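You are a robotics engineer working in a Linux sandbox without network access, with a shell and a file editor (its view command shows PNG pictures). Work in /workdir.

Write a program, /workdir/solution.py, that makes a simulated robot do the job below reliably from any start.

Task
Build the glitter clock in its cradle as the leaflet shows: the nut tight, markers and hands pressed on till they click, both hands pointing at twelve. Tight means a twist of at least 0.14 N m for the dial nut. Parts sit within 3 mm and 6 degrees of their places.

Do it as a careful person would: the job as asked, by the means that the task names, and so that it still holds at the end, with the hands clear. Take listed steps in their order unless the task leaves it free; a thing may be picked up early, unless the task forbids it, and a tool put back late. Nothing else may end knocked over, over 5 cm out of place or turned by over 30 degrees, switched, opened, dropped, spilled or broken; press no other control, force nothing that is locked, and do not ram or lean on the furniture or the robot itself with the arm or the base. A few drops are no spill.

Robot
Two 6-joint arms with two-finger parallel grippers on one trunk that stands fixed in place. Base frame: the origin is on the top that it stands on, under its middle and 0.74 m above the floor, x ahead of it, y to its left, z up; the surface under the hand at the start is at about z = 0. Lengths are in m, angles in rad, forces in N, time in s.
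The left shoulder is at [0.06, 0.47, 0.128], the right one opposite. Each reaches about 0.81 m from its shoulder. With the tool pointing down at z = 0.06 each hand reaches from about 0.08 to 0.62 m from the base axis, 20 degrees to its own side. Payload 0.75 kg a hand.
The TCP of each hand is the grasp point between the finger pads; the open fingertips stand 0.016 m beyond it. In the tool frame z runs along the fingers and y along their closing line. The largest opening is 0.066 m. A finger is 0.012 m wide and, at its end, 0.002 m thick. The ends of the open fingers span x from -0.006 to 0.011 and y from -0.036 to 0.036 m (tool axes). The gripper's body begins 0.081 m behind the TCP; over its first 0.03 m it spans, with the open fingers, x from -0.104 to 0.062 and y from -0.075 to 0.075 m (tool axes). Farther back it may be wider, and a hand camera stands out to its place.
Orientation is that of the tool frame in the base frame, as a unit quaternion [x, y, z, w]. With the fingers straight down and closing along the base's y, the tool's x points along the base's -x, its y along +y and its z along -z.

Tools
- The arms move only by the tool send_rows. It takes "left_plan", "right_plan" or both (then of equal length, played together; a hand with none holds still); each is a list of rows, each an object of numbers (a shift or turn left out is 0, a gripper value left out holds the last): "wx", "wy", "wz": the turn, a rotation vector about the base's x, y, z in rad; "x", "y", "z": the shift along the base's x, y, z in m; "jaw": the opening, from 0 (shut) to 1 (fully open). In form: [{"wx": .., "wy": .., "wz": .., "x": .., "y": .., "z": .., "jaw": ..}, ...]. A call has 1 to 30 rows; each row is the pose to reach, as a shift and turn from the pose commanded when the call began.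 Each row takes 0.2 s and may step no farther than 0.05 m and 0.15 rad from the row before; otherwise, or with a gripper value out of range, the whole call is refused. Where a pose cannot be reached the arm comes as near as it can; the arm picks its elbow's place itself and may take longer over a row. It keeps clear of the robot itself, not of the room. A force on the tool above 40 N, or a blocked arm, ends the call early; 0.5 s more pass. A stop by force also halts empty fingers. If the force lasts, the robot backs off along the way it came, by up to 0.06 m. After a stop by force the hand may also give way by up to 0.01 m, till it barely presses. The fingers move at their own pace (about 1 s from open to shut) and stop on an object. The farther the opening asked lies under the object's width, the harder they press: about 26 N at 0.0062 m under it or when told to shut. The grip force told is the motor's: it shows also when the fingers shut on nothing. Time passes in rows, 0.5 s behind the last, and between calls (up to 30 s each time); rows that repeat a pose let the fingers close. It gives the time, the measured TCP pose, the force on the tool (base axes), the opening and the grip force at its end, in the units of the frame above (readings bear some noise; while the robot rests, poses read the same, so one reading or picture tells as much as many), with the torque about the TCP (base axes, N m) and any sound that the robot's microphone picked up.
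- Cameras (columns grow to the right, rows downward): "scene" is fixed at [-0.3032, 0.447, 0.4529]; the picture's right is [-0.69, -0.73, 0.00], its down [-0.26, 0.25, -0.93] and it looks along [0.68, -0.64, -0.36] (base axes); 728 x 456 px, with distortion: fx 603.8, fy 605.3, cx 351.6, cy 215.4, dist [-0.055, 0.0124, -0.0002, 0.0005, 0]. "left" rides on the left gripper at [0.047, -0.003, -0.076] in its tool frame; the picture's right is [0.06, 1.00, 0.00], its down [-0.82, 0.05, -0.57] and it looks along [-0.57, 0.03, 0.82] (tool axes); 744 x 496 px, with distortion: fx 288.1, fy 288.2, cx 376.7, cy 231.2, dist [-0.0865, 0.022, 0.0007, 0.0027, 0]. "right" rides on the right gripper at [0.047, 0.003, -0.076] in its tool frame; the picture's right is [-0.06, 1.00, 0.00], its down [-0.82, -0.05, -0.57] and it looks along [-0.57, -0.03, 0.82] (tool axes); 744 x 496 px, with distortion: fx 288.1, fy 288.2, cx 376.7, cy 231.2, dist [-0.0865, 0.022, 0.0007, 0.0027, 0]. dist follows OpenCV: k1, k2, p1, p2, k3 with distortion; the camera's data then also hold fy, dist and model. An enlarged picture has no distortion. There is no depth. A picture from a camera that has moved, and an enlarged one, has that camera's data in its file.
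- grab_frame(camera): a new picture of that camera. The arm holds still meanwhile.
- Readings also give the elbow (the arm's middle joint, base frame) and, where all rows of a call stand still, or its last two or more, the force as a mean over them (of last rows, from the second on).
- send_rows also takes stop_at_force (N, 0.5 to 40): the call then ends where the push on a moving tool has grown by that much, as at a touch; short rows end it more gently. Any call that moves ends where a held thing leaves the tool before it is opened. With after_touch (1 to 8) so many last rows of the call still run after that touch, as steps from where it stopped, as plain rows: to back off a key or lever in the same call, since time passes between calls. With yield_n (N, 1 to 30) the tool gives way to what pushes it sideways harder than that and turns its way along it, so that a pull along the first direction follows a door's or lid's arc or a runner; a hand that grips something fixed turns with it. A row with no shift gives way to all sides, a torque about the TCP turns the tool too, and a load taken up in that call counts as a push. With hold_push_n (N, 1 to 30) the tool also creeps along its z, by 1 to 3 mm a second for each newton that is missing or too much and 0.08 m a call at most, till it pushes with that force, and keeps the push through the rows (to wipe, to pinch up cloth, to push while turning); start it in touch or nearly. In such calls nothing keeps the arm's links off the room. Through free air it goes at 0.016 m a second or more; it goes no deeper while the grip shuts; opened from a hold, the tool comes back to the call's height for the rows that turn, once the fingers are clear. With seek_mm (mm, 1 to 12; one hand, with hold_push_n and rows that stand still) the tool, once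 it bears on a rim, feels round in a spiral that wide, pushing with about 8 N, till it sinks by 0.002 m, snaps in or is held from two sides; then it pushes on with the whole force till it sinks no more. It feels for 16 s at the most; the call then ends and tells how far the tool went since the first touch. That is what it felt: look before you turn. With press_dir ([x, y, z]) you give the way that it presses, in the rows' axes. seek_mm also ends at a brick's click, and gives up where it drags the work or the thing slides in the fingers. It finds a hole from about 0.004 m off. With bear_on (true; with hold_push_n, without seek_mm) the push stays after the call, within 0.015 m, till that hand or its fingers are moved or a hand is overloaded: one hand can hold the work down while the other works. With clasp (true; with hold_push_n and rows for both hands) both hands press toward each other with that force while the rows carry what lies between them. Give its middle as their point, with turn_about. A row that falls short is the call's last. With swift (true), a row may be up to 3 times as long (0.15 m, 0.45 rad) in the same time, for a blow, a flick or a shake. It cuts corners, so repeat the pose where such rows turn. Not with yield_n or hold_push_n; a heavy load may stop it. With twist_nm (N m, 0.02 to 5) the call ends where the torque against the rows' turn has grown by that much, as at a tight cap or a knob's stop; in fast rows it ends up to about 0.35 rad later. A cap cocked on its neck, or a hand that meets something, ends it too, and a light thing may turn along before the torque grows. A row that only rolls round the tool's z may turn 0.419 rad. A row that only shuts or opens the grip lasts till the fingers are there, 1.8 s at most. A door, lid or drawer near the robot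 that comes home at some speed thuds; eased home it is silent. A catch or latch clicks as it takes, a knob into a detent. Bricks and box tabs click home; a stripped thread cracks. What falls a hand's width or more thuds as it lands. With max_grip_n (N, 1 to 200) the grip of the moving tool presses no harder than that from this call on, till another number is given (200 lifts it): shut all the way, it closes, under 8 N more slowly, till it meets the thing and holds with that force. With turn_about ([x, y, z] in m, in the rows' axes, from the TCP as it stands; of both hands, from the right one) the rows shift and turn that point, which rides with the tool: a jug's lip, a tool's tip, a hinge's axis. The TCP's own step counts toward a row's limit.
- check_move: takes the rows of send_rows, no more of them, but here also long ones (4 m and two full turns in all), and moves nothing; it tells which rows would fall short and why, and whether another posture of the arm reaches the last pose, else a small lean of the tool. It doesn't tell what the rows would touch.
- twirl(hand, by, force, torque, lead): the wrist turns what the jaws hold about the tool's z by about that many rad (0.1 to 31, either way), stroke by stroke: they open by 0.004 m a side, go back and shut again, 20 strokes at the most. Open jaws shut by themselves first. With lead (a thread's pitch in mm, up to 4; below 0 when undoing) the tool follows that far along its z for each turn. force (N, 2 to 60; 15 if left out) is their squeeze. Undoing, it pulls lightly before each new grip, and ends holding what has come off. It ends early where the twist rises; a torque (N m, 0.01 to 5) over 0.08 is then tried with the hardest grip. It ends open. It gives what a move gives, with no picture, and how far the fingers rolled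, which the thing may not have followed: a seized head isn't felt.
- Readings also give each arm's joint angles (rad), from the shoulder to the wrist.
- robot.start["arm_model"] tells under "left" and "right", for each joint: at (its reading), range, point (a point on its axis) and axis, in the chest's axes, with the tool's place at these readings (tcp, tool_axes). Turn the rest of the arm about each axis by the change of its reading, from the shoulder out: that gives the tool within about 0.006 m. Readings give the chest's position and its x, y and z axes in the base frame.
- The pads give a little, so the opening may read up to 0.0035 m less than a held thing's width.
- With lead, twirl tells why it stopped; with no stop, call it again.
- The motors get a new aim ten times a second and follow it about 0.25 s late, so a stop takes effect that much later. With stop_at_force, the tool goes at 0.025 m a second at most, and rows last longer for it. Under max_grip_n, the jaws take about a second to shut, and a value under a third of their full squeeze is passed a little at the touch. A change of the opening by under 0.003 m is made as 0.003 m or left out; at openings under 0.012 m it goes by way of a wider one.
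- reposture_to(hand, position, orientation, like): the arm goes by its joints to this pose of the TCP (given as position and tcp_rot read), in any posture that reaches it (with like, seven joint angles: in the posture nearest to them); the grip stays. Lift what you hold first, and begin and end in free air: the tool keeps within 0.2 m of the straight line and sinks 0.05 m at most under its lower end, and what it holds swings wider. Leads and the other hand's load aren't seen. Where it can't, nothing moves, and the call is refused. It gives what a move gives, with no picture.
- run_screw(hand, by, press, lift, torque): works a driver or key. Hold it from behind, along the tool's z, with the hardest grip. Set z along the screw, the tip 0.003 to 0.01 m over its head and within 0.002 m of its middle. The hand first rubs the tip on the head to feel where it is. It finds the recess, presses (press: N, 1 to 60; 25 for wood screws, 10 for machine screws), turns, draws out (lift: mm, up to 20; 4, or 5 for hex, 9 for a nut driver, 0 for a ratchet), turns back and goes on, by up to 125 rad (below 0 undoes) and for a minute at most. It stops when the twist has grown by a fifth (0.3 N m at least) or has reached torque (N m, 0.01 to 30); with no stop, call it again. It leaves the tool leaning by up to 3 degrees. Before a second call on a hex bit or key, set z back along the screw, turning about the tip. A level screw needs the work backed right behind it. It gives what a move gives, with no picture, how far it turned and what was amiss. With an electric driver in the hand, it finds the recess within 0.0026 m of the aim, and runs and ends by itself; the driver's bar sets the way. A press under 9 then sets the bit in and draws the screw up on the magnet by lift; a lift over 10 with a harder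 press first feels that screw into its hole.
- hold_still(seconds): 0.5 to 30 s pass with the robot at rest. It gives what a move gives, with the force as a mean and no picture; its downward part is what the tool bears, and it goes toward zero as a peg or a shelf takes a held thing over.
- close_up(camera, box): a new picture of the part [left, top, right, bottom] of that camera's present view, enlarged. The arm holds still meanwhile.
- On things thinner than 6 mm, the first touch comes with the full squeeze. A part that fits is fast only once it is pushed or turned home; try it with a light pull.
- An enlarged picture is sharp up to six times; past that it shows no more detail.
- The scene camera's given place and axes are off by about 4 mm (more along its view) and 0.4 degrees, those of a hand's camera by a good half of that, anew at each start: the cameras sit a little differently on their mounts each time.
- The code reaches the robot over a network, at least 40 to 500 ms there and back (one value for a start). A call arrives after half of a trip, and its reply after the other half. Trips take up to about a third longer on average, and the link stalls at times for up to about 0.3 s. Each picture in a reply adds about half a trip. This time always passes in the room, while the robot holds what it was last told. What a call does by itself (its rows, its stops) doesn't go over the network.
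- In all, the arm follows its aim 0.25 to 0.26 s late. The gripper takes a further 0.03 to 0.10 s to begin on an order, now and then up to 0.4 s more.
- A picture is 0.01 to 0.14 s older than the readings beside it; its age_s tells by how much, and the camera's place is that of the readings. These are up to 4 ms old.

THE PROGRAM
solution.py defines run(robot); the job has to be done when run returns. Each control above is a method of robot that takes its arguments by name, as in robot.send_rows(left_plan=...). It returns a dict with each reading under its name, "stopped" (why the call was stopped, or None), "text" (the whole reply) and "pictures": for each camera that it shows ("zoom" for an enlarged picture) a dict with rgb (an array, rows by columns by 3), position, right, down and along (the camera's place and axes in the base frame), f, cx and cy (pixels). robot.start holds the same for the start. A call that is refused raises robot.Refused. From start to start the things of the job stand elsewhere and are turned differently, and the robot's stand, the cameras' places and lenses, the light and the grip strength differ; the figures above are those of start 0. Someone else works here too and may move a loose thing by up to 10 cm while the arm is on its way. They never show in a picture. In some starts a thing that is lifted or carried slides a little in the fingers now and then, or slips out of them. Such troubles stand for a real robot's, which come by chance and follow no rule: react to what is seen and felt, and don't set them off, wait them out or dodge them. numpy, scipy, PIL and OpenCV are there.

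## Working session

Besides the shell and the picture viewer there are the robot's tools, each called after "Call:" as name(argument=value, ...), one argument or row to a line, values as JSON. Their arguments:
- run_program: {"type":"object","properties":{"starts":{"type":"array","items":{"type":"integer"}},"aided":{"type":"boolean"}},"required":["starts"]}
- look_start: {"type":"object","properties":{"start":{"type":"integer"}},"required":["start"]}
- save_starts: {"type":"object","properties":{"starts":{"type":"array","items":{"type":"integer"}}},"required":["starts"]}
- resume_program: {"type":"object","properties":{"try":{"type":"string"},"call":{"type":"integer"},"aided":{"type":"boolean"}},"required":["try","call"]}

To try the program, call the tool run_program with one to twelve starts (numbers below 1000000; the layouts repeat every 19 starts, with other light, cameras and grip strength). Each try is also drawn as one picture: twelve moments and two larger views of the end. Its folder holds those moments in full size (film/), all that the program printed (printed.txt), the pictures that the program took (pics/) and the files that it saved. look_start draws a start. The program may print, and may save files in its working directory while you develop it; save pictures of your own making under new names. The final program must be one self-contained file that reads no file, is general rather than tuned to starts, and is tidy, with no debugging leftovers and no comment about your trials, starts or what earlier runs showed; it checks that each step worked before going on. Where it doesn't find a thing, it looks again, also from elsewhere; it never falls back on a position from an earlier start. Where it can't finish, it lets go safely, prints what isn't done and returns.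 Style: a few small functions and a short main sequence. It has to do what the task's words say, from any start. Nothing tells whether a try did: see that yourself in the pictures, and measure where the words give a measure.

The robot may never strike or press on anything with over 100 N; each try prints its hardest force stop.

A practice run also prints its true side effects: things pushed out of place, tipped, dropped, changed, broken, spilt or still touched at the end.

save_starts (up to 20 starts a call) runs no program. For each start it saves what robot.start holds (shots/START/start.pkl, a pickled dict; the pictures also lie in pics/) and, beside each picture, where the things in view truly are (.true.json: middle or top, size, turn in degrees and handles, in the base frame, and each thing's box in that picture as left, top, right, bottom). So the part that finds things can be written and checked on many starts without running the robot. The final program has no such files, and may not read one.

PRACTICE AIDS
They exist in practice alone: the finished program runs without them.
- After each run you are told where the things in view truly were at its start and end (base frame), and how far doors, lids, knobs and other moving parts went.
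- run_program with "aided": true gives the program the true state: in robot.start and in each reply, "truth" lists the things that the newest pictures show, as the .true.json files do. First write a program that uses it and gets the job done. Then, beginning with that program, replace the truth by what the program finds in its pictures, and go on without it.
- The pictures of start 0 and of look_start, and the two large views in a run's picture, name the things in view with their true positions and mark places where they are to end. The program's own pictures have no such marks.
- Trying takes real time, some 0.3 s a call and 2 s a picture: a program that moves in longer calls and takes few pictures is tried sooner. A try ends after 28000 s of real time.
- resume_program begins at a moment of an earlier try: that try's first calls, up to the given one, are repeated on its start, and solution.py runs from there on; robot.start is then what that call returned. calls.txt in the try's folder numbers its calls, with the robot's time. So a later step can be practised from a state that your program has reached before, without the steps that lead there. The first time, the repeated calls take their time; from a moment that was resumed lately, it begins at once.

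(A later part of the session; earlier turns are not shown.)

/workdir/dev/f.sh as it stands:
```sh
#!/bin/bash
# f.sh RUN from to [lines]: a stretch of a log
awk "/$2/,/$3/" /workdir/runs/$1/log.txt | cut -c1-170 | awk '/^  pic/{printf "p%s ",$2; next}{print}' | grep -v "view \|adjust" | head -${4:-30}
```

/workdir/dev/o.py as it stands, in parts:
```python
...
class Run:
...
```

```bash
cd /workdir; grep -h -A5 "tipped" runs/05[1-9]*/log.txt runs/064*/log.txt | grep "tipped\|is_at" | cut -c1-90 | paste - - | cut -c1-150 | tail -32; dev/f.sh 064_start35 "STEP the marker at 12 0" "STEP the marker at 6 0" 70
```

```text
   tipped [  1.3   2.1  -1.0  -3.9   5.9  -6.7] [ -4.4  -2.7  -1.2]	  is_at movement [  1.3   1.0   0.9 -21.4   5.1  -5.9]
   tipped [ -1.9   0.5   0.8  -0.3  -3.3   2.3] [  0.0  -0.4  -2.2]	  is_at movement [ -0.7   0.6  -0.4  -3.3   2.9  -1.7]
   tipped [ -0.1   0.5   1.0   2.9  -5.9  -4.8] [  4.6   4.5  -0.4]	  is_at movement [ -0.7   0.4  -0.5  -3.3   2.1  -0.3]
   tipped [  1.2   2.2  -0.6  -7.4   3.7  -0.5] [ -0.9  -1.3   0.5]	  is_at movement [  0.9   1.3   0.6 -21.6   4.7   5.2]
   tipped [  2.1   1.1  -0.3  -1.6   0.6  -2.4] [  1.7  -0.3   3.7]	  is_at movement [  1.7   1.3  -0.4   3.5   9.2  14.7]
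   tipped [  0.2   1.0  -0.3   0.5  -4.9  -7.1] [ -3.0  -2.6  -0.5]	  is_at movement [ -0.3   0.9  -0.5  -4.0   1.4  -1.1]
   tipped [ -0.9  -0.3  -0.0  -2.1  -0.8  -0.4] [  2.8   4.2   0.1]	  is_at movement [ -0.9  -0.1  -0.2  -1.3   5.8   2.1]
   tipped [ -1.0   1.1   0.2  -0.1   1.2  -3.2] [ -0.2  -0.9   0.3]	  is_at movement [ -0.9   1.2  -0.2  -0.1   1.2  -0.3]
   tipped [  0.1   0.7   0.8   2.2  -5.5   0.7] [ -0.9   0.0  -1.2]	  is_at movement [ -0.5   0.8  -0.2  -4.4   1.4  -4.8]
   tipped [  1.5   0.9  -0.5  -7.8   3.1  -4.9] [ -0.1   1.1  -1.5]	  is_at movement [  1.3   1.5  -0.3  -1.8   6.0  -4.4]
   tipped [  1.0  -0.8   0.1  11.2  -6.3   2.3] [  2.9   2.1   0.5]	  is_at movement [  0.6  -1.1  -0.3   1.5   3.9   2.2]
   tipped [ -1.9   0.6  -0.7   2.6  -7.9   4.8] [  2.1   3.2   2.9]	  is_at movement [ -2.4   0.2   0.3 -10.1   7.5   5.6]
   tipped [  1.0   1.3  -1.1   2.1   5.4  -1.8] [ -1.2  -1.3   2.9]	  is_at movement [  0.7   1.0  -0.5  -5.0   2.2  -1.1]
   tipped [ -2.1  -1.0  -0.3   4.8  -7.8  -4.6] [  1.4   1.5  -0.1]	  is_at movement [ -2.1  -1.4  -0.6   3.4   5.7  -5.1]
   tipped [ -2.8   0.1   0.2   3.3  -3.6   0.6] [ -0.6   0.2  -0.2]	  is_at movement [ -3.2   0.2  -0.4  -0.5   1.4  -2.0]
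   tipped [  0.8  -0.2  -0.4   4.1   2.7  -0.1] [  1.6   1.0   0.3]	  is_at movement [  0.4  -0.3  -0.1  -0.2   1.6   2.4]
   tipped [ -2.8  -0.1   0.7   0.6  -1.2  -1.2] [  2.2   2.8  -1.5]	  is_at movement [ -3.0  -0.5  -0.5  -6.1   1.3  -0.7]
   tipped [  0.6   1.3  -0.6  -2.5  10.4  -1.8] [ -1.1  -1.2  -3.1]	  is_at movement [  0.3   0.9  -0.8  -1.4   3.7  -0.9]
   tipped [  0.8  -0.1   5.8  17.1 -17.2  -9.4] [ -2.9  -0.8  -0.2]	  is_at movement [  0.5   2.5   4.3  74.3 -27.2  -7.8]
STEP the marker at 12 0 t 512.8 call 265
  plan large marker right 1.9 0.0
p73    hover [  0.1  -0.0  -0.1   0.4   0.2  -1.6] 0.73
   down [  0.3   0.5   0.3   5.4   1.4   0.1]
   gripped 0.0143 [  0.5   0.5   0.4   3.5  -2.8   0.0]
p74    hold [ -0.4   0.3  -0.1  -5.6  10.1   1.6] 0.93 0.0143
p75    hold [  0.3  -0.2   0.1  -2.1  -9.5  -0.4] 0.52 0.0143
p76    sight [ -1.1  -0.6  -0.0   0.0  -0.0   3.5] 0.01 2
TROUBLE the marker at 12 the dial is no longer where it was
p77 p78 p79 p80 p81 p82 p83 p84 p85    hold [ -0.7  -0.1  -0.3   2.2   6.7  -2.2] 0.61 0.0143
p86    hold [  0.5   0.1   0.0  -2.5   7.3  -1.0] 0.94 0.0143
   lower [ -0.2   1.2   2.7   5.5  -1.5   2.1] [ -0.1  -0.3   0.9]
STEP the marker at 12 1 t 590.6 call 305
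p87 p88 p89 p90   measured dial [319.2 -264.4  42.7] -75.4 0.95
p91 p92 p93 p94    recognise [('nut', 0.26), ('large marker', 0.7), ('minute hand', 0.16), ('lying large marker', 0.4), ('lying large marker', 0.39)]
  examined large marker [139.5 -58.3   9.8] -154 0.7
  plan large marker right 1.9 0.0
p95    hover [ -0.3  -0.2  -0.0   1.3   0.5   1.1] 0.75
   down [ -0.2  -1.0   1.0  -1.3  -0.8   5.1]
   gripped 0.0143 [  0.3  -0.9   1.0  -0.6  -3.6   5.1]
p96    hold [ -0.1  -0.0  -0.2   0.2  13.5   0.1] 0.96 0.0143
p97    hold [ -0.2  -0.2  -0.2   0.1   4.5   4.5] 0.56 0.0143
p98    sight [ -0.2   0.0  -0.5   0.9   0.1   1.2] 0.53 70
p99    hold [ -0.1   0.0   0.1  -0.8 -10.7  -1.2] 0.79 0.0143
p100    sight [ -0.1  -0.1  -0.1   0.6   0.3   0.8] 0.48 56
   lower [  1.6   1.1   2.8   7.3  -8.8   6.0] [  1.5   2.7   5.4]
  [347 send_rows] None ['heard: snap']
   pressed 0 1.7 True
  cpu 11.7
CHECKPOINT s05 call 350 t 676.7
STEP the marker at 3 0 t 676.7 call 350
p101 p102 p103 p104    recognise [('nut', 0.25), ('large marker', 0.58), ('minute hand', 0.27), ('lying large marker', 0.53), ('lying large marker', 0.45)]
  examined large marker [115.6  48.2   8.5] -148 0.58
  plan large marker right 3.2 0.7
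  CRAMPED 5.3 [7, 5, 11, 20, 30, 30]
p105    hover [  2.4  -1.9   0.1   2.2   1.5   3.7] 0.68
   down [  0.6   0.2   0.9   2.0  -3.4  -5.3]
   gripped 0.0143 [  0.4   0.1   1.4   0.9  -1.7  -5.4]
p106    hold [  0.9  -0.3  -0.0   0.3  10.7   4.6] 0.59 0.0143
p107    hold [ -1.2  -0.1  -0.3  -4.2  -0.7  -3.6] 0.78 0.0143
p108    sight [  0.6   0.0   0.3   0.6   0.1   8.0] 0.48 29
p109    hold [  0.3  -0.1   0.1  -2.9 -12.3  -0.0] 0.79 0.0143
p110    sight [  0.1  -0.1   0.0   0.1   0.8   1.0] 0.41 24
   lower [  2.0  -0.1   2.4  -1.0  -6.6  -0.9] [ -2.8  -1.1   0.9]
   pressed 0 2.1 False
p111    sight [ -0.1   0.1   0.1   1.4   0.1   2.4] 0.67 75
   lower [  0.7  -0.1   4.1  -1.5  -8.0   1.9] [  1.6   0.4   2.5]
p112    sight [  0.0  -0.4   0.1  -0.4   0.2   0.1] 0.23 14
   lower [  0.8   0.6   1.4  -0.9  -4.0  -7.6] [  0.0   0.8   4.1]
p113    sight [ -0.0  -0.0   0.1  -0.1  -0.3   3.9] 0.18 11
   lower [  0.4   1.7   1.1   4.9  -4.6   2.7] [  1.6   0.9   5.3]
TROUBLE the marker at 3 the large marker has not clicked
p114 p115 p116 p117 p118 p119 p120 p121 STEP the marker at 3 1 t 824.4 call 430
p122 p123 p124 p125   measured dial [319.4 -264.9  42.6] -74.4 0.93
  plan large marker right 2.9 1.9
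  plan large marker left inf inf
p126    hover [  0.9  -1.1  -0.1  -2.2  -3.7   0.5] 0.68
   down [  0.5   1.1  -0.6   3.4   4.6   1.1]
   gripped 0.0143 [  0.5   0.9  -0.6   0.8   3.4   1.0]
p127    hold [  0.5   0.2  -0.4   2.1  38.1  -0.7] 0.67 0.0143
  CRAMPED 5.0 [5, 10, 10, 15, 10, 5]
p128    hold [ -0.3  -0.2  -0.2  -0.1   4.2  -0.1] 0.93 0.0143
   lower [  2.0  -0.5  -0.1  -3.3   0.1   2.4] [ -1.6  -0.4   0.5]
  CRAMPED 10.0 [15, 25, 25, 30, 30, 10]
p129 p130 p131 p132    recognise [('nut', 0.23), ('large marker', 0.68), ('minute hand', 0.2), ('lying large marker', 0.35), ('lying large marker', 0.34)]
  examined large marker [382.1 -400.5   8.3] 160 0.68
  plan large marker right 1.9 0.0
p133    hover [  0.2   0.0  -0.1   2.2  -1.8   6.3] 0.72
   down [  0.6   0.1   0.9   0.8  -4.0   0.1]
   gripped 0.0143 [  1.1   0.1   0.9   0.3  -6.9   0.1]
```

```bash
cd /workdir/dev; python3 o.py 064_start35 4 400 76 98 108 110 111 112 113 123 125 126 127 128; cd ..;  dev/f.sh 064_start35 "STEP the marker at 10 0" "STEP the marker at 11 0" 60;  dev/f.sh 064_start38 "STEP the marker at 2 0" "STEP the marker at 2 2" 60; dev/f.sh 064_start38 "STEP the marker at 8 0" "STEP the marker at 8 1" 60
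```

```text
STEP the marker at 10 0 t 1732.3 call 887
  CRAMPED 5.0 [6, 5, 10, 10, 10, 10]
p260 p261 TROUBLE the marker at 10 the right hand cannot get a view
p262 p263 p264 p265 p266 p267 p268 p269 STEP the marker at 10 1 t 1759.5 call 906
p270 p271 p272 p273   measured dial [319.6 -264.2  42.4] -74.6 0.9
p274 p275 p276 p277    recognise [('small marker', 0.0), ('hour hand', 0.05), ('lying small marker', 0.0), ('lying small marker', 0.0)]
  examined unknown [614.0 -494.6   8.0] 0 0.05
  CRAMPED 10.0 [50, 45, 40, 35, 25, 10]
p278 p279 p280 p281    recognise [('small marker', 0.65), ('hour hand', 0.18), ('lying small marker', 0.41), ('lying small marker', 0.38), ('small marker in a pocket', 0.75)]
  examined small marker in a pocket [305.5  75.7  14.5] 102 0.75
  plan small marker in a pocket right 3.2 0.7
p282    hover [  0.0  -0.4   0.1  -1.3   0.9  -2.4] 0.69
   down [  0.5  -1.3  -3.0  -4.8   2.2  -2.9]
   gripped 0.0115 [  0.3  -1.4  -2.9  -4.7   2.2  -2.9]
p283    hold [ -0.2   0.2  -0.2   0.6  20.8   2.5] 0.84 0.0115
p284    hold [  0.2   0.1  -0.1  -0.6  16.0   1.3] 0.97 0.0115
p285    sight [  0.0  -0.0  -0.0  -1.7  -2.1   0.2] 0.73 113
p286    hold [  0.2  -0.1   0.0  -2.1  -0.5  -0.5] 0.86 0.0115
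p287    sight [ -0.0  -0.1  -0.1   0.2  -0.8  -0.1] 0.69 95
   lower [  0.4   0.7   4.5   6.8  -1.1   6.5] [ -4.1  -4.5  -1.4]
   pressed 0 0.5 False
p288    hold [ -0.3   0.1   0.0  -3.0  -4.1   4.3] 0.88 0.0115
p289    sight [  0.4   0.2  -0.0  -0.5  -0.3  -3.4] 0.67 92
   lower [  1.7   1.6   5.6  10.1 -11.2   0.1] [ -1.0  -1.0   1.1]
   pressed 1 -1.4 False
p290    hold [  0.3   0.2  -0.0  -0.4   6.9   2.4] 0.86 0.0115
p291    sight [ -0.2   0.1  -0.0  -0.0   0.7  -0.9] 0.69 98
   lower [  1.7   0.2   5.7   5.0 -10.3  -2.0] [ -2.2  -2.9   0.1]
   pressed 2 -0.9 False
p292    hold [ -0.1  -0.1  -0.0  -1.7  -2.3  -1.1] 0.83 0.0115
p293    sight [ -0.1   0.1   0.1  -0.0  -0.4  -2.8] 0.68 94
   lower [  0.3   0.0   4.3   4.7  -8.5  -1.9] [  0.5   1.6   0.5]
   pressed 3 0.7 False
p294    hold [ -0.1  -0.1   0.0  -0.3  -2.9  -1.5] 0.87 0.0115
p295    sight [  0.3  -0.3  -0.2  -0.2   0.2  -5.4] 0.71 101
   lower [  0.7   0.5   2.5   4.7   1.1   2.8] [ -0.5  -0.2   2.4]
   pressed 4 2.5 False
p296    sight [  0.1   0.3   0.2   0.6  -0.2  -5.2] 0.75 149
   lower [  0.9   1.6   2.2   5.2  -5.1   2.6] [ -3.0  -0.7   2.2]
p297    sight [ -0.1   0.0  -0.1   0.7   0.1  -0.8] 0.73 135
   lower [  0.3   0.7   2.2   0.3  -3.4  12.4] [  2.4   3.9   3.3]
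p298    sight [  0.0  -0.2  -0.2   0.2   0.9  -0.5] 0.7 122
   lower [  0.7   1.9   2.4   8.9  -8.2  -1.2] [  1.1   1.4   4.5]
TROUBLE the marker at 10 the small marker has not clicked
  offset [  4.1  -0.7]
p318 p319 p320 STEP the marker at 10 2 t 2064.1 call 1066
p321 p322 p323 p324   measured dial [320.1 -263.9  42.3] -75.7 0.9
  plan small marker right 2.5 2.1
  plan small marker left inf inf
p325    hover [ -0.1   0.9   0.0   1.9  -1.0   1.7] 0.82
   down [ -0.1  -0.8   1.1   3.5   1.3   4.4]
   gripped 0.0115 [  0.2  -0.5   1.3   5.1   0.1   4.4]
p326    hold [ -0.2  -0.0  -0.4   2.7  32.5   0.6] 0.5 0.0115
p327    hold [ -0.4   0.2  -0.4  -2.0  44.1  -0.8] 0.88 0.0115
   lower [  0.2   0.7   0.1  -1.3  -2.4  -0.4] [  0.8   0.1  -2.0]
p328 p329 p330 p331    recognise [('small marker', 0.7), ('hour hand', 0.14), ('lying small marker', 0.32), ('lying small marker', 0.32)]
  examined small marker [339.6 -139.2   9.1] -99 0.7
  plan small marker right 1.9 0.0
p332    hover [  0.2   0.1   0.0   2.0   0.2  -1.5] 0.67
   down [ -0.6  -1.4  -1.0   1.3  -1.7  -1.2]
STEP the marker at 2 0 t 985.2 call 477
p139 p140 p141 p142    recognise [('small marker', 0.31), ('hour hand', 0.2), ('lying small marker', 0.74), ('lying small marker', 0.63)]
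p143 p144    recognise [('small marker', 0.3), ('hour hand', 0.2), ('lying small marker', 0.67), ('lying small marker', 0.58)]
  examined lying small marker [239.5 -133.2   6.0] -71 0.67
  plan lying small marker right 4.0 0.8
  plan lying small marker right 9.5 0.8
  plan lying small marker left inf 7.6
  plan lying small marker left 19.4 7.6
p145    hover [  0.0   0.0   0.0   0.0   0.0   0.0] 0.0
TROUBLE the marker at 2 the lying small marker is no longer where it was
p146 p147 p148 p149 p150 p151 p152 p153 STEP the marker at 2 1 t 1040.0 call 505
p154 p155 p156 p157   measured dial [398.1 -244.9  41.7] 178.3 0.9
p158 p159 p160 p161    recognise [('small marker', 0.28), ('hour hand', 0.14), ('lying small marker', 0.73), ('lying small marker', 0.68)]
p162 p163    recognise [('small marker', 0.29), ('hour hand', 0.15), ('lying small marker', 0.73), ('lying small marker', 0.64)]
  examined lying small marker [159.3 -88.9   6.0] -75 0.73
  plan lying small marker right 4.1 0.8
  plan lying small marker right 9.5 0.8
  plan lying small marker left 6.4 0.8
  plan lying small marker left 12.7 0.8
p164    hover [  0.3   0.1  -0.2  -0.8   3.4   0.0] 0.96
   down [ -0.2   0.3   0.1   1.1   1.7   3.8]
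   gripped 0.0118 [ -0.3   0.0   0.1   1.0   3.5   3.7]
p165    hold [  0.5   0.1   0.2   0.3   8.7  -5.1] 0.84 0.0118
p166    hold [ -1.7  -0.0  -0.2  -0.9   5.3   6.3] 0.79 0.0118
   lower [ -0.9  -0.0  -0.7   1.0   5.0  -2.3] [  2.0   3.6   0.3]
p167 p168 p169 p170    recognise [('small marker', 0.7), ('hour hand', 0.2), ('lying small marker', 0.46), ('lying small marker', 0.48)]
  examined small marker [160.0 -21.0   7.1] -151 0.7
  plan small marker right 2.0 0.1
p171    hover [  0.0  -0.3   0.1   0.8   1.2   1.5] 0.76
   down [  0.2   0.3  -0.7  -0.0  -2.0  -3.5]
   gripped 0.0118 [ -0.2   0.1  -0.6  -0.7  -0.2  -3.5]
p172    hold [ -0.4   0.1  -0.1   0.0   1.8  -0.3] 0.4 0.0118
p173    hold [  0.3   0.2  -0.1   0.9  20.6  -2.1] 0.73 0.0118
p174    sight [  0.2   0.1  -0.5   0.3  -1.2   1.5] 0.58 35
p175    hold [  0.2   0.3  -0.0  -0.7  23.4  -1.2] 0.99 0.0118
p176    sight [ -0.0  -0.1   0.3  -0.2   0.3  -0.0] 0.49 29
   lower [  1.4   1.7   4.4   5.5 -10.3   2.6] [  0.4   0.4   3.9]
   pressed 0 -0.1 False
p177    hold [ -0.1   0.1  -0.1  -5.1   7.5   0.6] 1.0 0.0118
p178    sight [  0.4   0.3  -0.0   1.0  -0.3  -0.8] 0.47 28
   lower [  1.4   0.6   4.2   8.1  -5.5   3.0] [ -1.4  -0.4   5.1]
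   pressed 1 0.8 False
p179    hold [ -0.3  -0.1  -0.1  -2.0   0.4   0.6] 0.5 0.0118
p180    sight [  0.1  -0.2   0.1  -0.4  -0.7  -0.6] 0.5 31
   lower [  0.4   1.0   1.6  -1.5  -4.9   0.8] [ -1.2   0.7  -0.2]
   pressed 2 3.4 False
p181    sight [ -0.1   0.1  -0.2  -0.9  -0.8 -16.5] 0.63 80
   lower [  1.7  -0.3   3.6  -4.7 -14.4  -4.6] [ -1.1  -1.4   2.7]
p182    sight [ -0.1   0.1   0.2  -0.0   0.9   1.1] 0.62 37
   lower [  1.4   0.6   3.1   2.4  -5.9  -0.3] [ -1.1  -1.1   2.2]
p183    sight [  0.2   0.1  -0.0   0.1   0.1   2.1] 0.62 37
   lower [  1.1   0.1   3.1   3.9  -1.8   3.7] [ -1.5  -1.2   1.3]
TROUBLE the marker at 2 the small marker has not clicked
  offset [ 17.1   4.1]
p203 p204 p205 STEP the marker at 2 2 t 1367.8 call 660
STEP the marker at 8 0 t 1694.8 call 824
p255 p256 p257 p258    recognise [('small marker', 0.62), ('hour hand', 0.28), ('lying small marker', 0.3), ('lying small marker', 0.26), ('small marker in a pocket', 0.78)]
  examined small marker in a pocket [355.1  34.9  11.6] -92 0.78
  plan small marker in a pocket right 4.4 1.8
p259    hover [  0.1   0.1   0.1  -0.0   1.0  -0.8] 0.9
   down [ -1.3  -1.8  -4.3 -12.3   8.5  -0.6]
   down [  0.6  -1.6   0.5  -2.7  -0.1   0.0]
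   gripped 0.0115 [ -0.5  -1.5  -0.6  -4.6   2.0  -0.1]
p260    hold [ -1.5   0.2  -0.4  -0.9  12.3   1.4] 0.69 0.0115
p261    hold [ -1.0   0.1  -0.3   0.7   8.1  -0.7] 0.73 0.0115
p262    sight [ -0.2  -0.0  -0.0   0.7   4.0   1.0] 0.4 67
p263    hold [ -0.1   0.2  -0.1   1.1   8.1  -5.4] 0.87 0.0115
p264    sight [ -0.1   0.0  -0.0   0.2   0.3   2.1] 0.3 43
   lower [  0.9   0.6   1.7   4.4  -4.3  -2.0] [ -3.2  -1.9   0.7]
   pressed 0 3.3 False
p265    sight [  0.1   0.2   0.2   1.9   3.3   5.8] 0.35 66
   lower [  1.1  -0.4   2.7   4.4  -7.7  -1.4] [ -1.1  -0.3   1.8]
p266    sight [ -0.4   0.3   0.2   0.8   1.8   1.3] 0.47 106
   lower [ -0.1  -1.2   2.9  -3.4   1.8   2.7] [ -1.5  -0.6  -0.2]
p267    sight [  0.7  -0.1  -0.4   0.4  -1.2   0.7] 0.48 107
   lower [  0.9  -0.5   3.0  -1.6  -6.7   4.6] [ -2.9  -0.5  -0.1]
TROUBLE the marker at 8 the small marker has not clicked
p268 p269 p270 p271 p272 p273 p274 p275 STEP the marker at 8 1 t 1866.3 call 910
```

View /tmp/m1.png

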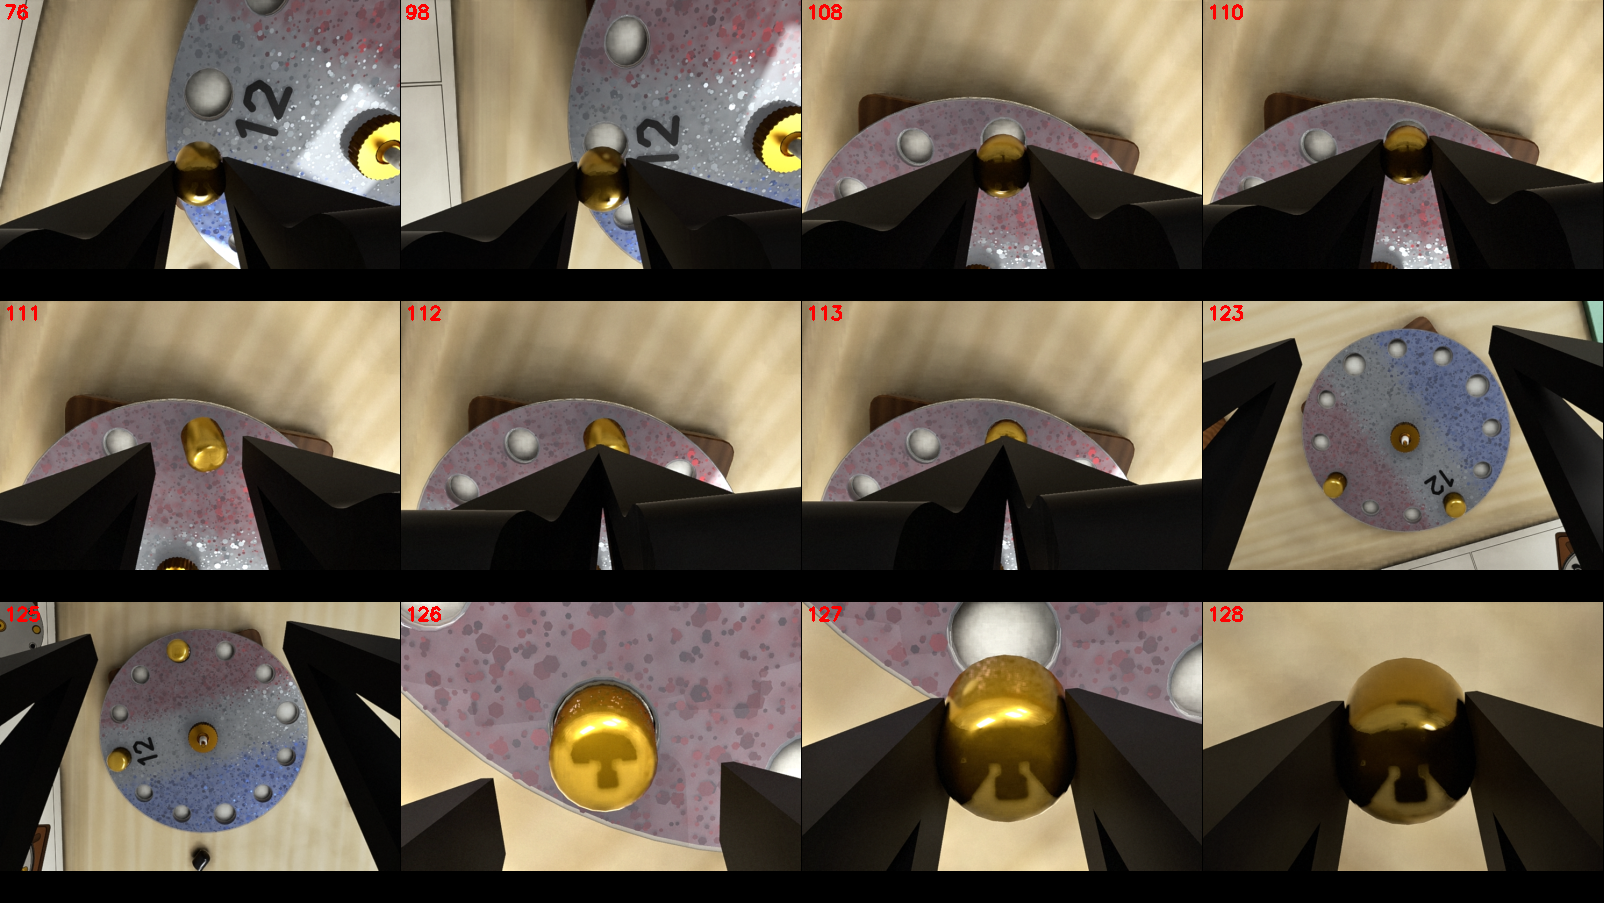

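```bash
cd /workdir; dev/f.sh 064_start35 "STEP tightening" "STEP the marker at 12 0" 70 | tail -42; cat dev/ins2.py; python3 dev/ins2.py 064
```

```text
STEP tightening the nut 0 t 325.7 call 170
p62    sight [ -0.8   0.2  -0.1  -1.2   1.9   0.4] 0.6 223
   stroke 4.4 [] [ -0.0  -0.3  14.3]
p63    sight [  0.0   0.3  -0.1   1.7   0.9  -5.0] 0.63 204
   stroke 8.8 [] [ -0.2  -0.4  14.1]
p64    sight [ -0.1  -0.1   0.1  -0.0  -0.1  -1.7] 0.64 207
   stroke 13.2 [] [  0.1  -0.2  13.9]
p65    sight [  0.2   0.2  -0.2  -0.1   0.1  -2.2] 0.66 212
   stroke 17.7 [] [  0.3  -0.8  13.8]
p66    sight [ -0.3  -0.6   0.1   0.1  -0.3   0.6] 0.65 207
   stroke 22.1 [] [ -0.8  -0.4  13.5]
p67    sight [ -0.1   0.1   0.1  -0.2  -0.0 -10.7] 0.64 208
   stroke 26.5 [] [  0.2  -0.7  13.7]
p68    sight [ -0.1  -0.3   0.1  -0.1   0.5  -8.4] 0.65 209
   stroke 30.9 [] [ -0.3  -0.3  13.4]
p69    sight [ -0.2   0.1  -0.1   0.2  -0.2   1.7] 0.66 211
   stroke 35.3 [] [  0.1  -0.5  13.4]
p70    sight [ -0.1   0.2   0.0  -0.2   0.1  -3.3] 0.65 210
   stroke 37.5 [] [  0.3  -0.4  13.9]
p71    sight [  0.5   0.1  -0.2   0.2  -0.1   8.2] 0.65 210
    twist 0.1 0.0206
    twist 0.11 0.0206
    twist 0.2 0.0206
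    twist 0.21 0.0206
    twist 0.22 0.0206
    twist 0.1 0.0206
   stroke 38.4 [0.22] [ -0.4  -0.8  14.5]
p72    sight [ -0.3   0.3   0.1   0.0   0.4 -12.7] 0.65 212
    twist 0.25 0.0203
    twist 0.24 0.0203
    twist 0.2 0.0203
    twist 0.28 0.0206
   stroke 39.0 [0.22, 0.28] [  0.6   0.5  14.0]
  cpu 2.9
CHECKPOINT s04 call 265 t 512.8
STEP the marker at 12 0 t 512.8 call 265
import re,glob,sys,numpy as np
rows=[]
for d in sorted(sum((glob.glob(f'/workdir/runs/{r}_*') for r in sys.argv[1:]),[])):
    L=open(d+'/log.txt').read().split('\n'); step=''
    for i,l in enumerate(L):
        if l.startswith('STEP'): step=l[5:25]
        if l.startswith('   lower'): low=np.array(re.findall(r'-?[\d.]+',l),float)
        if l.startswith('   hold'): h=l
        if l.startswith('   pressed'):
            t,dep,sn=l.split()[1:]; rest=[]
            for m in L[i+1:]:
                if m.startswith(('STEP','   pressed','TROUBLE')): break
                rest.append(m)
            rows.append((d[-11:],step,int(t),float(dep),sn=='True',np.hypot(*low[:2]),low[2],h.split(']')[1].split()[0],'again' if m.startswith('   pressed') else m[:7] if m.startswith('TROUBLE') else sum(x.startswith('   lower') for x in rest)))
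for kind in ('marker','hand'):
    R=[r for r in rows if kind in r[1]]; S=[r for r in R if r[4]]
    print(kind,len(R),'snapped',len(S),'lateral',np.percentile([r[5] for r in S],[50,75,90,97,100]).round(1),'z',np.percentile([r[6] for r in S],[0,10,50,90,97,100]).round(1))
    for r in R:
        if not r[4]: print('  ',r[0],r[1],'try',r[2],'depth',r[3],'lat %.1f z %.1f'%r[5:7],'match',r[7],r[8])
marker 91 snapped 66 lateral [0.6 0.8 1.1 1.2 1.9] z [0.8 1.1 1.8 2.4 3.9 4.5]
   064_start33 the marker at 9 0 t  try 0 depth 2.6 lat 0.3 z 2.4 match 0.8 0
   064_start34 the marker at 7 0 t  try 0 depth 3.2 lat 1.0 z 1.8 match 0.33 1
   064_start35 the marker at 3 0 t  try 0 depth 2.1 lat 2.0 z 2.4 match 0.79 TROUBLE
   064_start35 the marker at 9 0 t  try 0 depth 1.7 lat 0.6 z 3.3 match 0.41 1
   064_start35 the marker at 2 0 t  try 0 depth 0.0 lat 0.7 z 5.0 match 0.97 again
   064_start35 the marker at 2 0 t  try 1 depth 1.2 lat 0.2 z 3.8 match 0.6 again
   064_start35 the marker at 8 0 t  try 0 depth 5.8 lat 1.0 z -0.8 match 0.99 1
   064_start35 the marker at 10 1 t try 0 depth 0.5 lat 0.8 z 4.5 match 0.86 again
   064_start35 the marker at 10 1 t try 1 depth -1.4 lat 2.3 z 5.6 match 0.88 again
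   064_start35 the marker at 10 1 t try 2 depth -0.9 lat 1.7 z 5.7 match 0.86 again
   064_start35 the marker at 10 1 t try 3 depth 0.7 lat 0.3 z 4.3 match 0.83 again
   064_start35 the marker at 10 1 t try 4 depth 2.5 lat 0.9 z 2.5 match 0.87 TROUBLE
   064_start35 the marker at 10 2 t try 0 depth 0.3 lat 0.5 z 4.7 match 0.97 again
   064_start36 the marker at 2 0 t  try 0 depth 0.5 lat 1.3 z 4.5 match 0.89 again
   064_start36 the marker at 8 0 t  try 0 depth -0.9 lat 1.9 z 5.5 match 0.95 again
   064_start36 the marker at 10 0 t try 0 depth 0.4 lat 0.6 z 4.6 match 0.95 again
   064_start36 the marker at 11 0 t try 0 depth -1.0 lat 1.7 z 5.8 match 0.98 again
   064_start36 the marker at 11 0 t try 1 depth 1.8 lat 0.9 z 3.2 match 0.96 1
   064_start37 the marker at 6 0 t  try 0 depth 3.4 lat 0.6 z 1.6 match 0.9 1
   064_start37 the marker at 1 0 t  try 0 depth -0.1 lat 1.3 z 5.1 match 0.86 again
   064_start38 the marker at 2 1 t  try 0 depth -0.1 lat 2.2 z 4.4 match 0.99 again
   064_start38 the marker at 2 1 t  try 1 depth 0.8 lat 1.5 z 4.2 match 1.0 again
   064_start38 the marker at 2 1 t  try 2 depth 3.4 lat 1.1 z 1.6 match 0.5 TROUBLE
   064_start38 the marker at 4 0 t  try 0 depth -0.7 lat 2.1 z 5.2 match 0.99 again
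   064_start38 the marker at 8 0 t  try 0 depth 3.3 lat 1.1 z 1.7 match 0.87 TROUBLE
hand 16 snapped 9 lateral [0.4 0.7 0.7 0.7 0.7] z [-0.5 -0.3  0.5  1.1  1.8  2.1]
   064_start35 the hour hand 0 t 23 try 0 depth 2.9 lat 1.8 z 4.8 match 0.75 0
   064_start35 the minute hand 1 t  try 0 depth 1.9 lat 1.4 z 3.9 match 0.67 again
   064_start38 the minute hand 1 t  try 0 depth 5.3 lat 1.0 z 0.5 match 0.55 TROUBLE
   064_start38 the minute hand 2 t  try 0 depth 4.7 lat 0.9 z 1.1 match 0.5 TROUBLE
   064_start38 the minute hand 3 t  try 0 depth 4.6 lat 1.1 z 1.2 match 0.52 TROUBLE
   064_start38 the minute hand 4 t  try 0 depth 4.9 lat 1.1 z 0.9 match 0.47 TROUBLE
   064_start38 the minute hand 5 t  try 0 depth 4.9 lat 0.7 z 0.9 match 0.51 TROUBLE
```

```bash
cd /workdir; for d in runs/054* runs/064*; do echo -n "${d: -11} "; awk '/STEP tightening/,/CHECKPOINT s04/' $d/log.txt | awk '/twist/{printf "%s ",$2; f=1} /stroke/&&f{printf "(%s) | ",$2} /sight/&&f{gsub(/\]/," "); printf "<%s> ",$(NF-2)} END{printf " "}'; awk '/CHECKPOINT s04/{f=1} f&&/sight/{gsub(/\]/," "); print "<" $(NF-2) " m" $(NF-1) ">"; exit} END{if(!f)print ""}' $d/log.txt; done
```

```text
054_start19 0.17 0.19 0.3 (39.4) | <-59.0> 0.17 0.15 0.26 0.32 (40.0) |  <-23.5 m0.64>
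054_start21 0.22 0.2 0.3 (38.4) | <-47.1> 0.13 0.08 0.25 0.26 0.19 (39.2) |  <-21.5 m0.7>
054_start23 0.14 0.14 0.23 0.23 0.23 0.12 (39.8) | <-19.6> 0.31 (40.0) |  <-16.4 m0.67>
054_start24 0.24 0.34 (38.2) | <-34.5> 0.16 0.34 (38.5) |  <-3.7 m0.57>
054_start25 0.09 -0.02 0.23 0.3 (38.6) | <-34.0> 0.13 0.1 0.12 0.18 0.09 (39.4) | <-25.1> 0.19 0.02 (39.7) | <-6.5> 0.13 0.13 0.06 0.21 0.12 (40.4) |  <-11.5 m0.38>
054_start26 0.21 0.27 (38.2) | <-33.7> 0.14 0.23 0.16 (38.6) |  <0.5 m0.51>
054_start27 0.12 0.02 0.15 0.21 0.2 0.14 (39.2) | <-44.7> 0.2 0.16 0.11 (39.7) | <4.6> 0.25 0.19 (40.0) | <-20.7> 0.18 0.13 0.06 (40.4) |  <1.3 m0.69>
054_start28 0.25 0.13 (0.4) | <-40.0> 0.27 0.17 (0.7) |  <-3.7 m0.77>
064_start29  
064_start33 0.08 0.12 0.15 0.22 0.18 0.07 (38.4) | <-8.8> 0.26 0.33 (38.7) |  <-12.6 m0.82>
064_start34 0.09 0.18 0.1 (38.0) | <-2.0> 0.17 0.26 0.28 (38.4) | <-6.4> 0.1 0.14 0.3 (38.8) |  <-9.4 m0.8>
064_start35 0.1 0.11 0.2 0.21 0.22 0.1 (38.4) | <-12.7> 0.25 0.24 0.2 0.28 (39.0) |  <3.5 m0.01>
064_start36 0.06 0.06 0.14 0.21 0.24 0.31 (38.4) | <-14.0> 0.2 0.13 (38.7) | <-25.2> 0.16 0.16 0.31 (39.1) |  <-9.2 m0.73>
064_start37 0.08 0.09 0.11 0.11 0.2 0.32 (38.4) | <-20.3> 0.14 0.15 0.33 (38.8) |  <-5.6 m0.44>
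064_start38 0.03 0.1 0.09 0.08 0.22 0.22 0.25 (38.5) | <-49.4> 0.17 0.08 (38.8) | <-0.1> 0.2 0.1 (39.1) | <1.7> 0.18 0.04 (39.4) |  <-1.1 m0.85>
064_start39  
```

```bash
cd /workdir; dev/f.sh 064_start35 "STEP the minute hand 0" "pressed" 40; grep -H "examined.* hand" runs/05[1-4]*/log.txt runs/064*/log.txt | sed 's/runs.//;s/.log.txt: *examined//' | awk '!s[$1 $2]++' | cut -c1-80; cd dev; python3 - <<'E'
from o import *
r=Run('064_start36')
for k in (19,100,200,290):
    print(k,[(n,np.round(T[:3,3]*1e3)) for n,T in r.meta[k]['things'] if T[0,3]>.45])
E
```

```text
STEP the minute hand 0 t 2484.2 call 1277
p386 p387 p388 p389    recognise [('nut', 0.01), ('large marker', 0.03), ('minute hand', 0.66), ('lying large marker', 0.15), ('lying large marker', 0.14)]
  examined minute hand [482.3  18.3   4.4] -97 0.66
  plan minute hand right inf inf
  plan minute hand right 10.1 5.6
  plan minute hand left 11.6 3.9
p390    hover [  0.1  -0.6   0.1  -0.6  -2.1   4.4] 0.72
   down [ -0.2   0.7   1.2   1.5   1.2  -0.2]
   gripped 0.0143 [ -0.6   0.5   2.6   1.4   3.2  -0.3]
p391    hold [ -0.5  -0.0  -0.2   1.6  -3.1  15.1] 0.86 0.0143
p392    hold [ -0.4   0.1  -0.1   0.1  -9.3   2.5] 0.84 0.0143
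   lower [  1.3  -0.4  -0.5   0.3  -1.4   8.6] [ -0.2   1.7   0.3]
p393 p394 p395 p396    recognise [('nut', 0.03), ('large marker', 0.05), ('minute hand', 0.53), ('lying large marker', 0.21), ('lying large marker', 0.22)]
  examined minute hand [360.6 -81.6   4.1] -121 0.53
  plan minute hand right inf inf
  plan minute hand right inf inf
  plan minute hand left inf inf
  plan minute hand right inf inf
  plan minute hand right inf inf
  plan minute hand left inf inf
TROUBLE the minute hand the minute hand cannot be gripped
p397 p398 p399 p400 p401 p402 p403 p404 STEP the minute hand 1 t 2565.1 call 1322
p405 p406 p407 p408   measured dial [319.7 -263.7  42.7] -75.0 0.73
  plan minute hand right 3.2 2.9
p409    hover [ -0.1  -0.5   0.0   0.6  -0.7   0.8] 0.74
   down [ -0.8   0.2  -0.3   0.6   4.5  -2.7]
   gripped 0.0143 [ -0.5   1.0  -0.3   6.3   1.8  -2.5]
p410    hold [  0.4  -0.1  -0.1   0.5  -8.1  27.8] 0.95 0.0143
p411    hold [ -0.3   0.1  -0.0   0.5   3.8  -7.3] 0.62 0.0143
p412    sight [ -0.1  -0.2  -0.4   0.8  -0.5  -0.2] 0.84 255
p413    hold [  0.1   0.0  -0.0  -0.7 -18.2   6.8] 0.67 0.0143
p414    sight [  0.2  -0.2   0.2   0.2  -0.8  -0.0] 0.82 246
   lower [  0.9  -1.1   3.9   0.9 -11.5   3.7] [  4.1   2.2   4.2]
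   pressed 0 1.9 False
051_start22 hour hand [439.5 -61.4   4.5] -140 0.88
051_start22 minute hand [378.8   0.6   4.8] 63 0.54
054_start19 hour hand [411.6 -107.1   4.3] -162 0.71
054_start19 minute hand [503.3  72.6   3.9] 104 0.8
054_start23 hour hand [417.2 -22.9   4.3] -104 0.8
054_start23 minute hand [485.3  67.9   4.5] -94 0.82
054_start24 hour hand [544.7  66.1   4.5] 30 0.94
054_start24 minute hand [426.5   8.5   4.8] -163 0.77
054_start25 hour hand [373.5  -7.3   4.7] 66 0.86
054_start25 minute hand [346.5  43.6   4.4] -103 0.75
054_start26 hour hand [432.0  13.6   3.9] -93 0.87
054_start26 minute hand [523.0  41.9   4.0] -16 0.82
054_start27 hour hand [485.2  26.9   4.9] 78 0.86
054_start27 minute hand [447.0  71.0   4.4] -88 0.79
054_start28 hour hand [475.8  59.1   5.0] 3 0.86
054_start28 minute hand [439.3   2.0   5.0] -96 0.85
064_start33 hour hand [450.6  -8.9   5.9] -100 0.75
064_start33 minute hand [561.0   9.6   5.7] -80 0.79
064_start34 hour hand [471.5 -39.2   4.8] 135 0.65
064_start34 minute hand [449.9 115.9   5.0] -89 0.87
064_start35 hour hand [395.6  70.6   5.5] 94 0.85
064_start35 minute hand [482.3  18.3   4.4] -97 0.66
064_start36 hour hand [435.1  -8.7   4.8] 92 0.75
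064_start36 minute hand [600.0  44.1   4.6] 133 0.69
064_start37 hour hand [475.9  17.9   4.5] 27 0.88
064_start37 minute hand [477.5  80.3   4.1] -86 0.82
064_start38 hour hand [411.3 -107.5   3.9] -162 0.76
064_start38 minute hand [502.4  71.3   3.7] 105 0.8
19 [('unknown', array([599.,  43.,   0.])), ('unknown', array([ 477., -124.,    0.])), ('unknown', array([ 486., -172.,    0.])), ('unknown', array([498.,  41.,   0.]))]
100 [('unknown', array([599.,  43.,   0.])), ('unknown', array([497.,  40.,   0.]))]
200 [('unknown', array([599.,  43.,   0.])), ('unknown', array([498.,  38.,   0.]))]
290 [('unknown', array([598.,  57.,   0.])), ('unknown', array([553., -78.,   0.]))]
```

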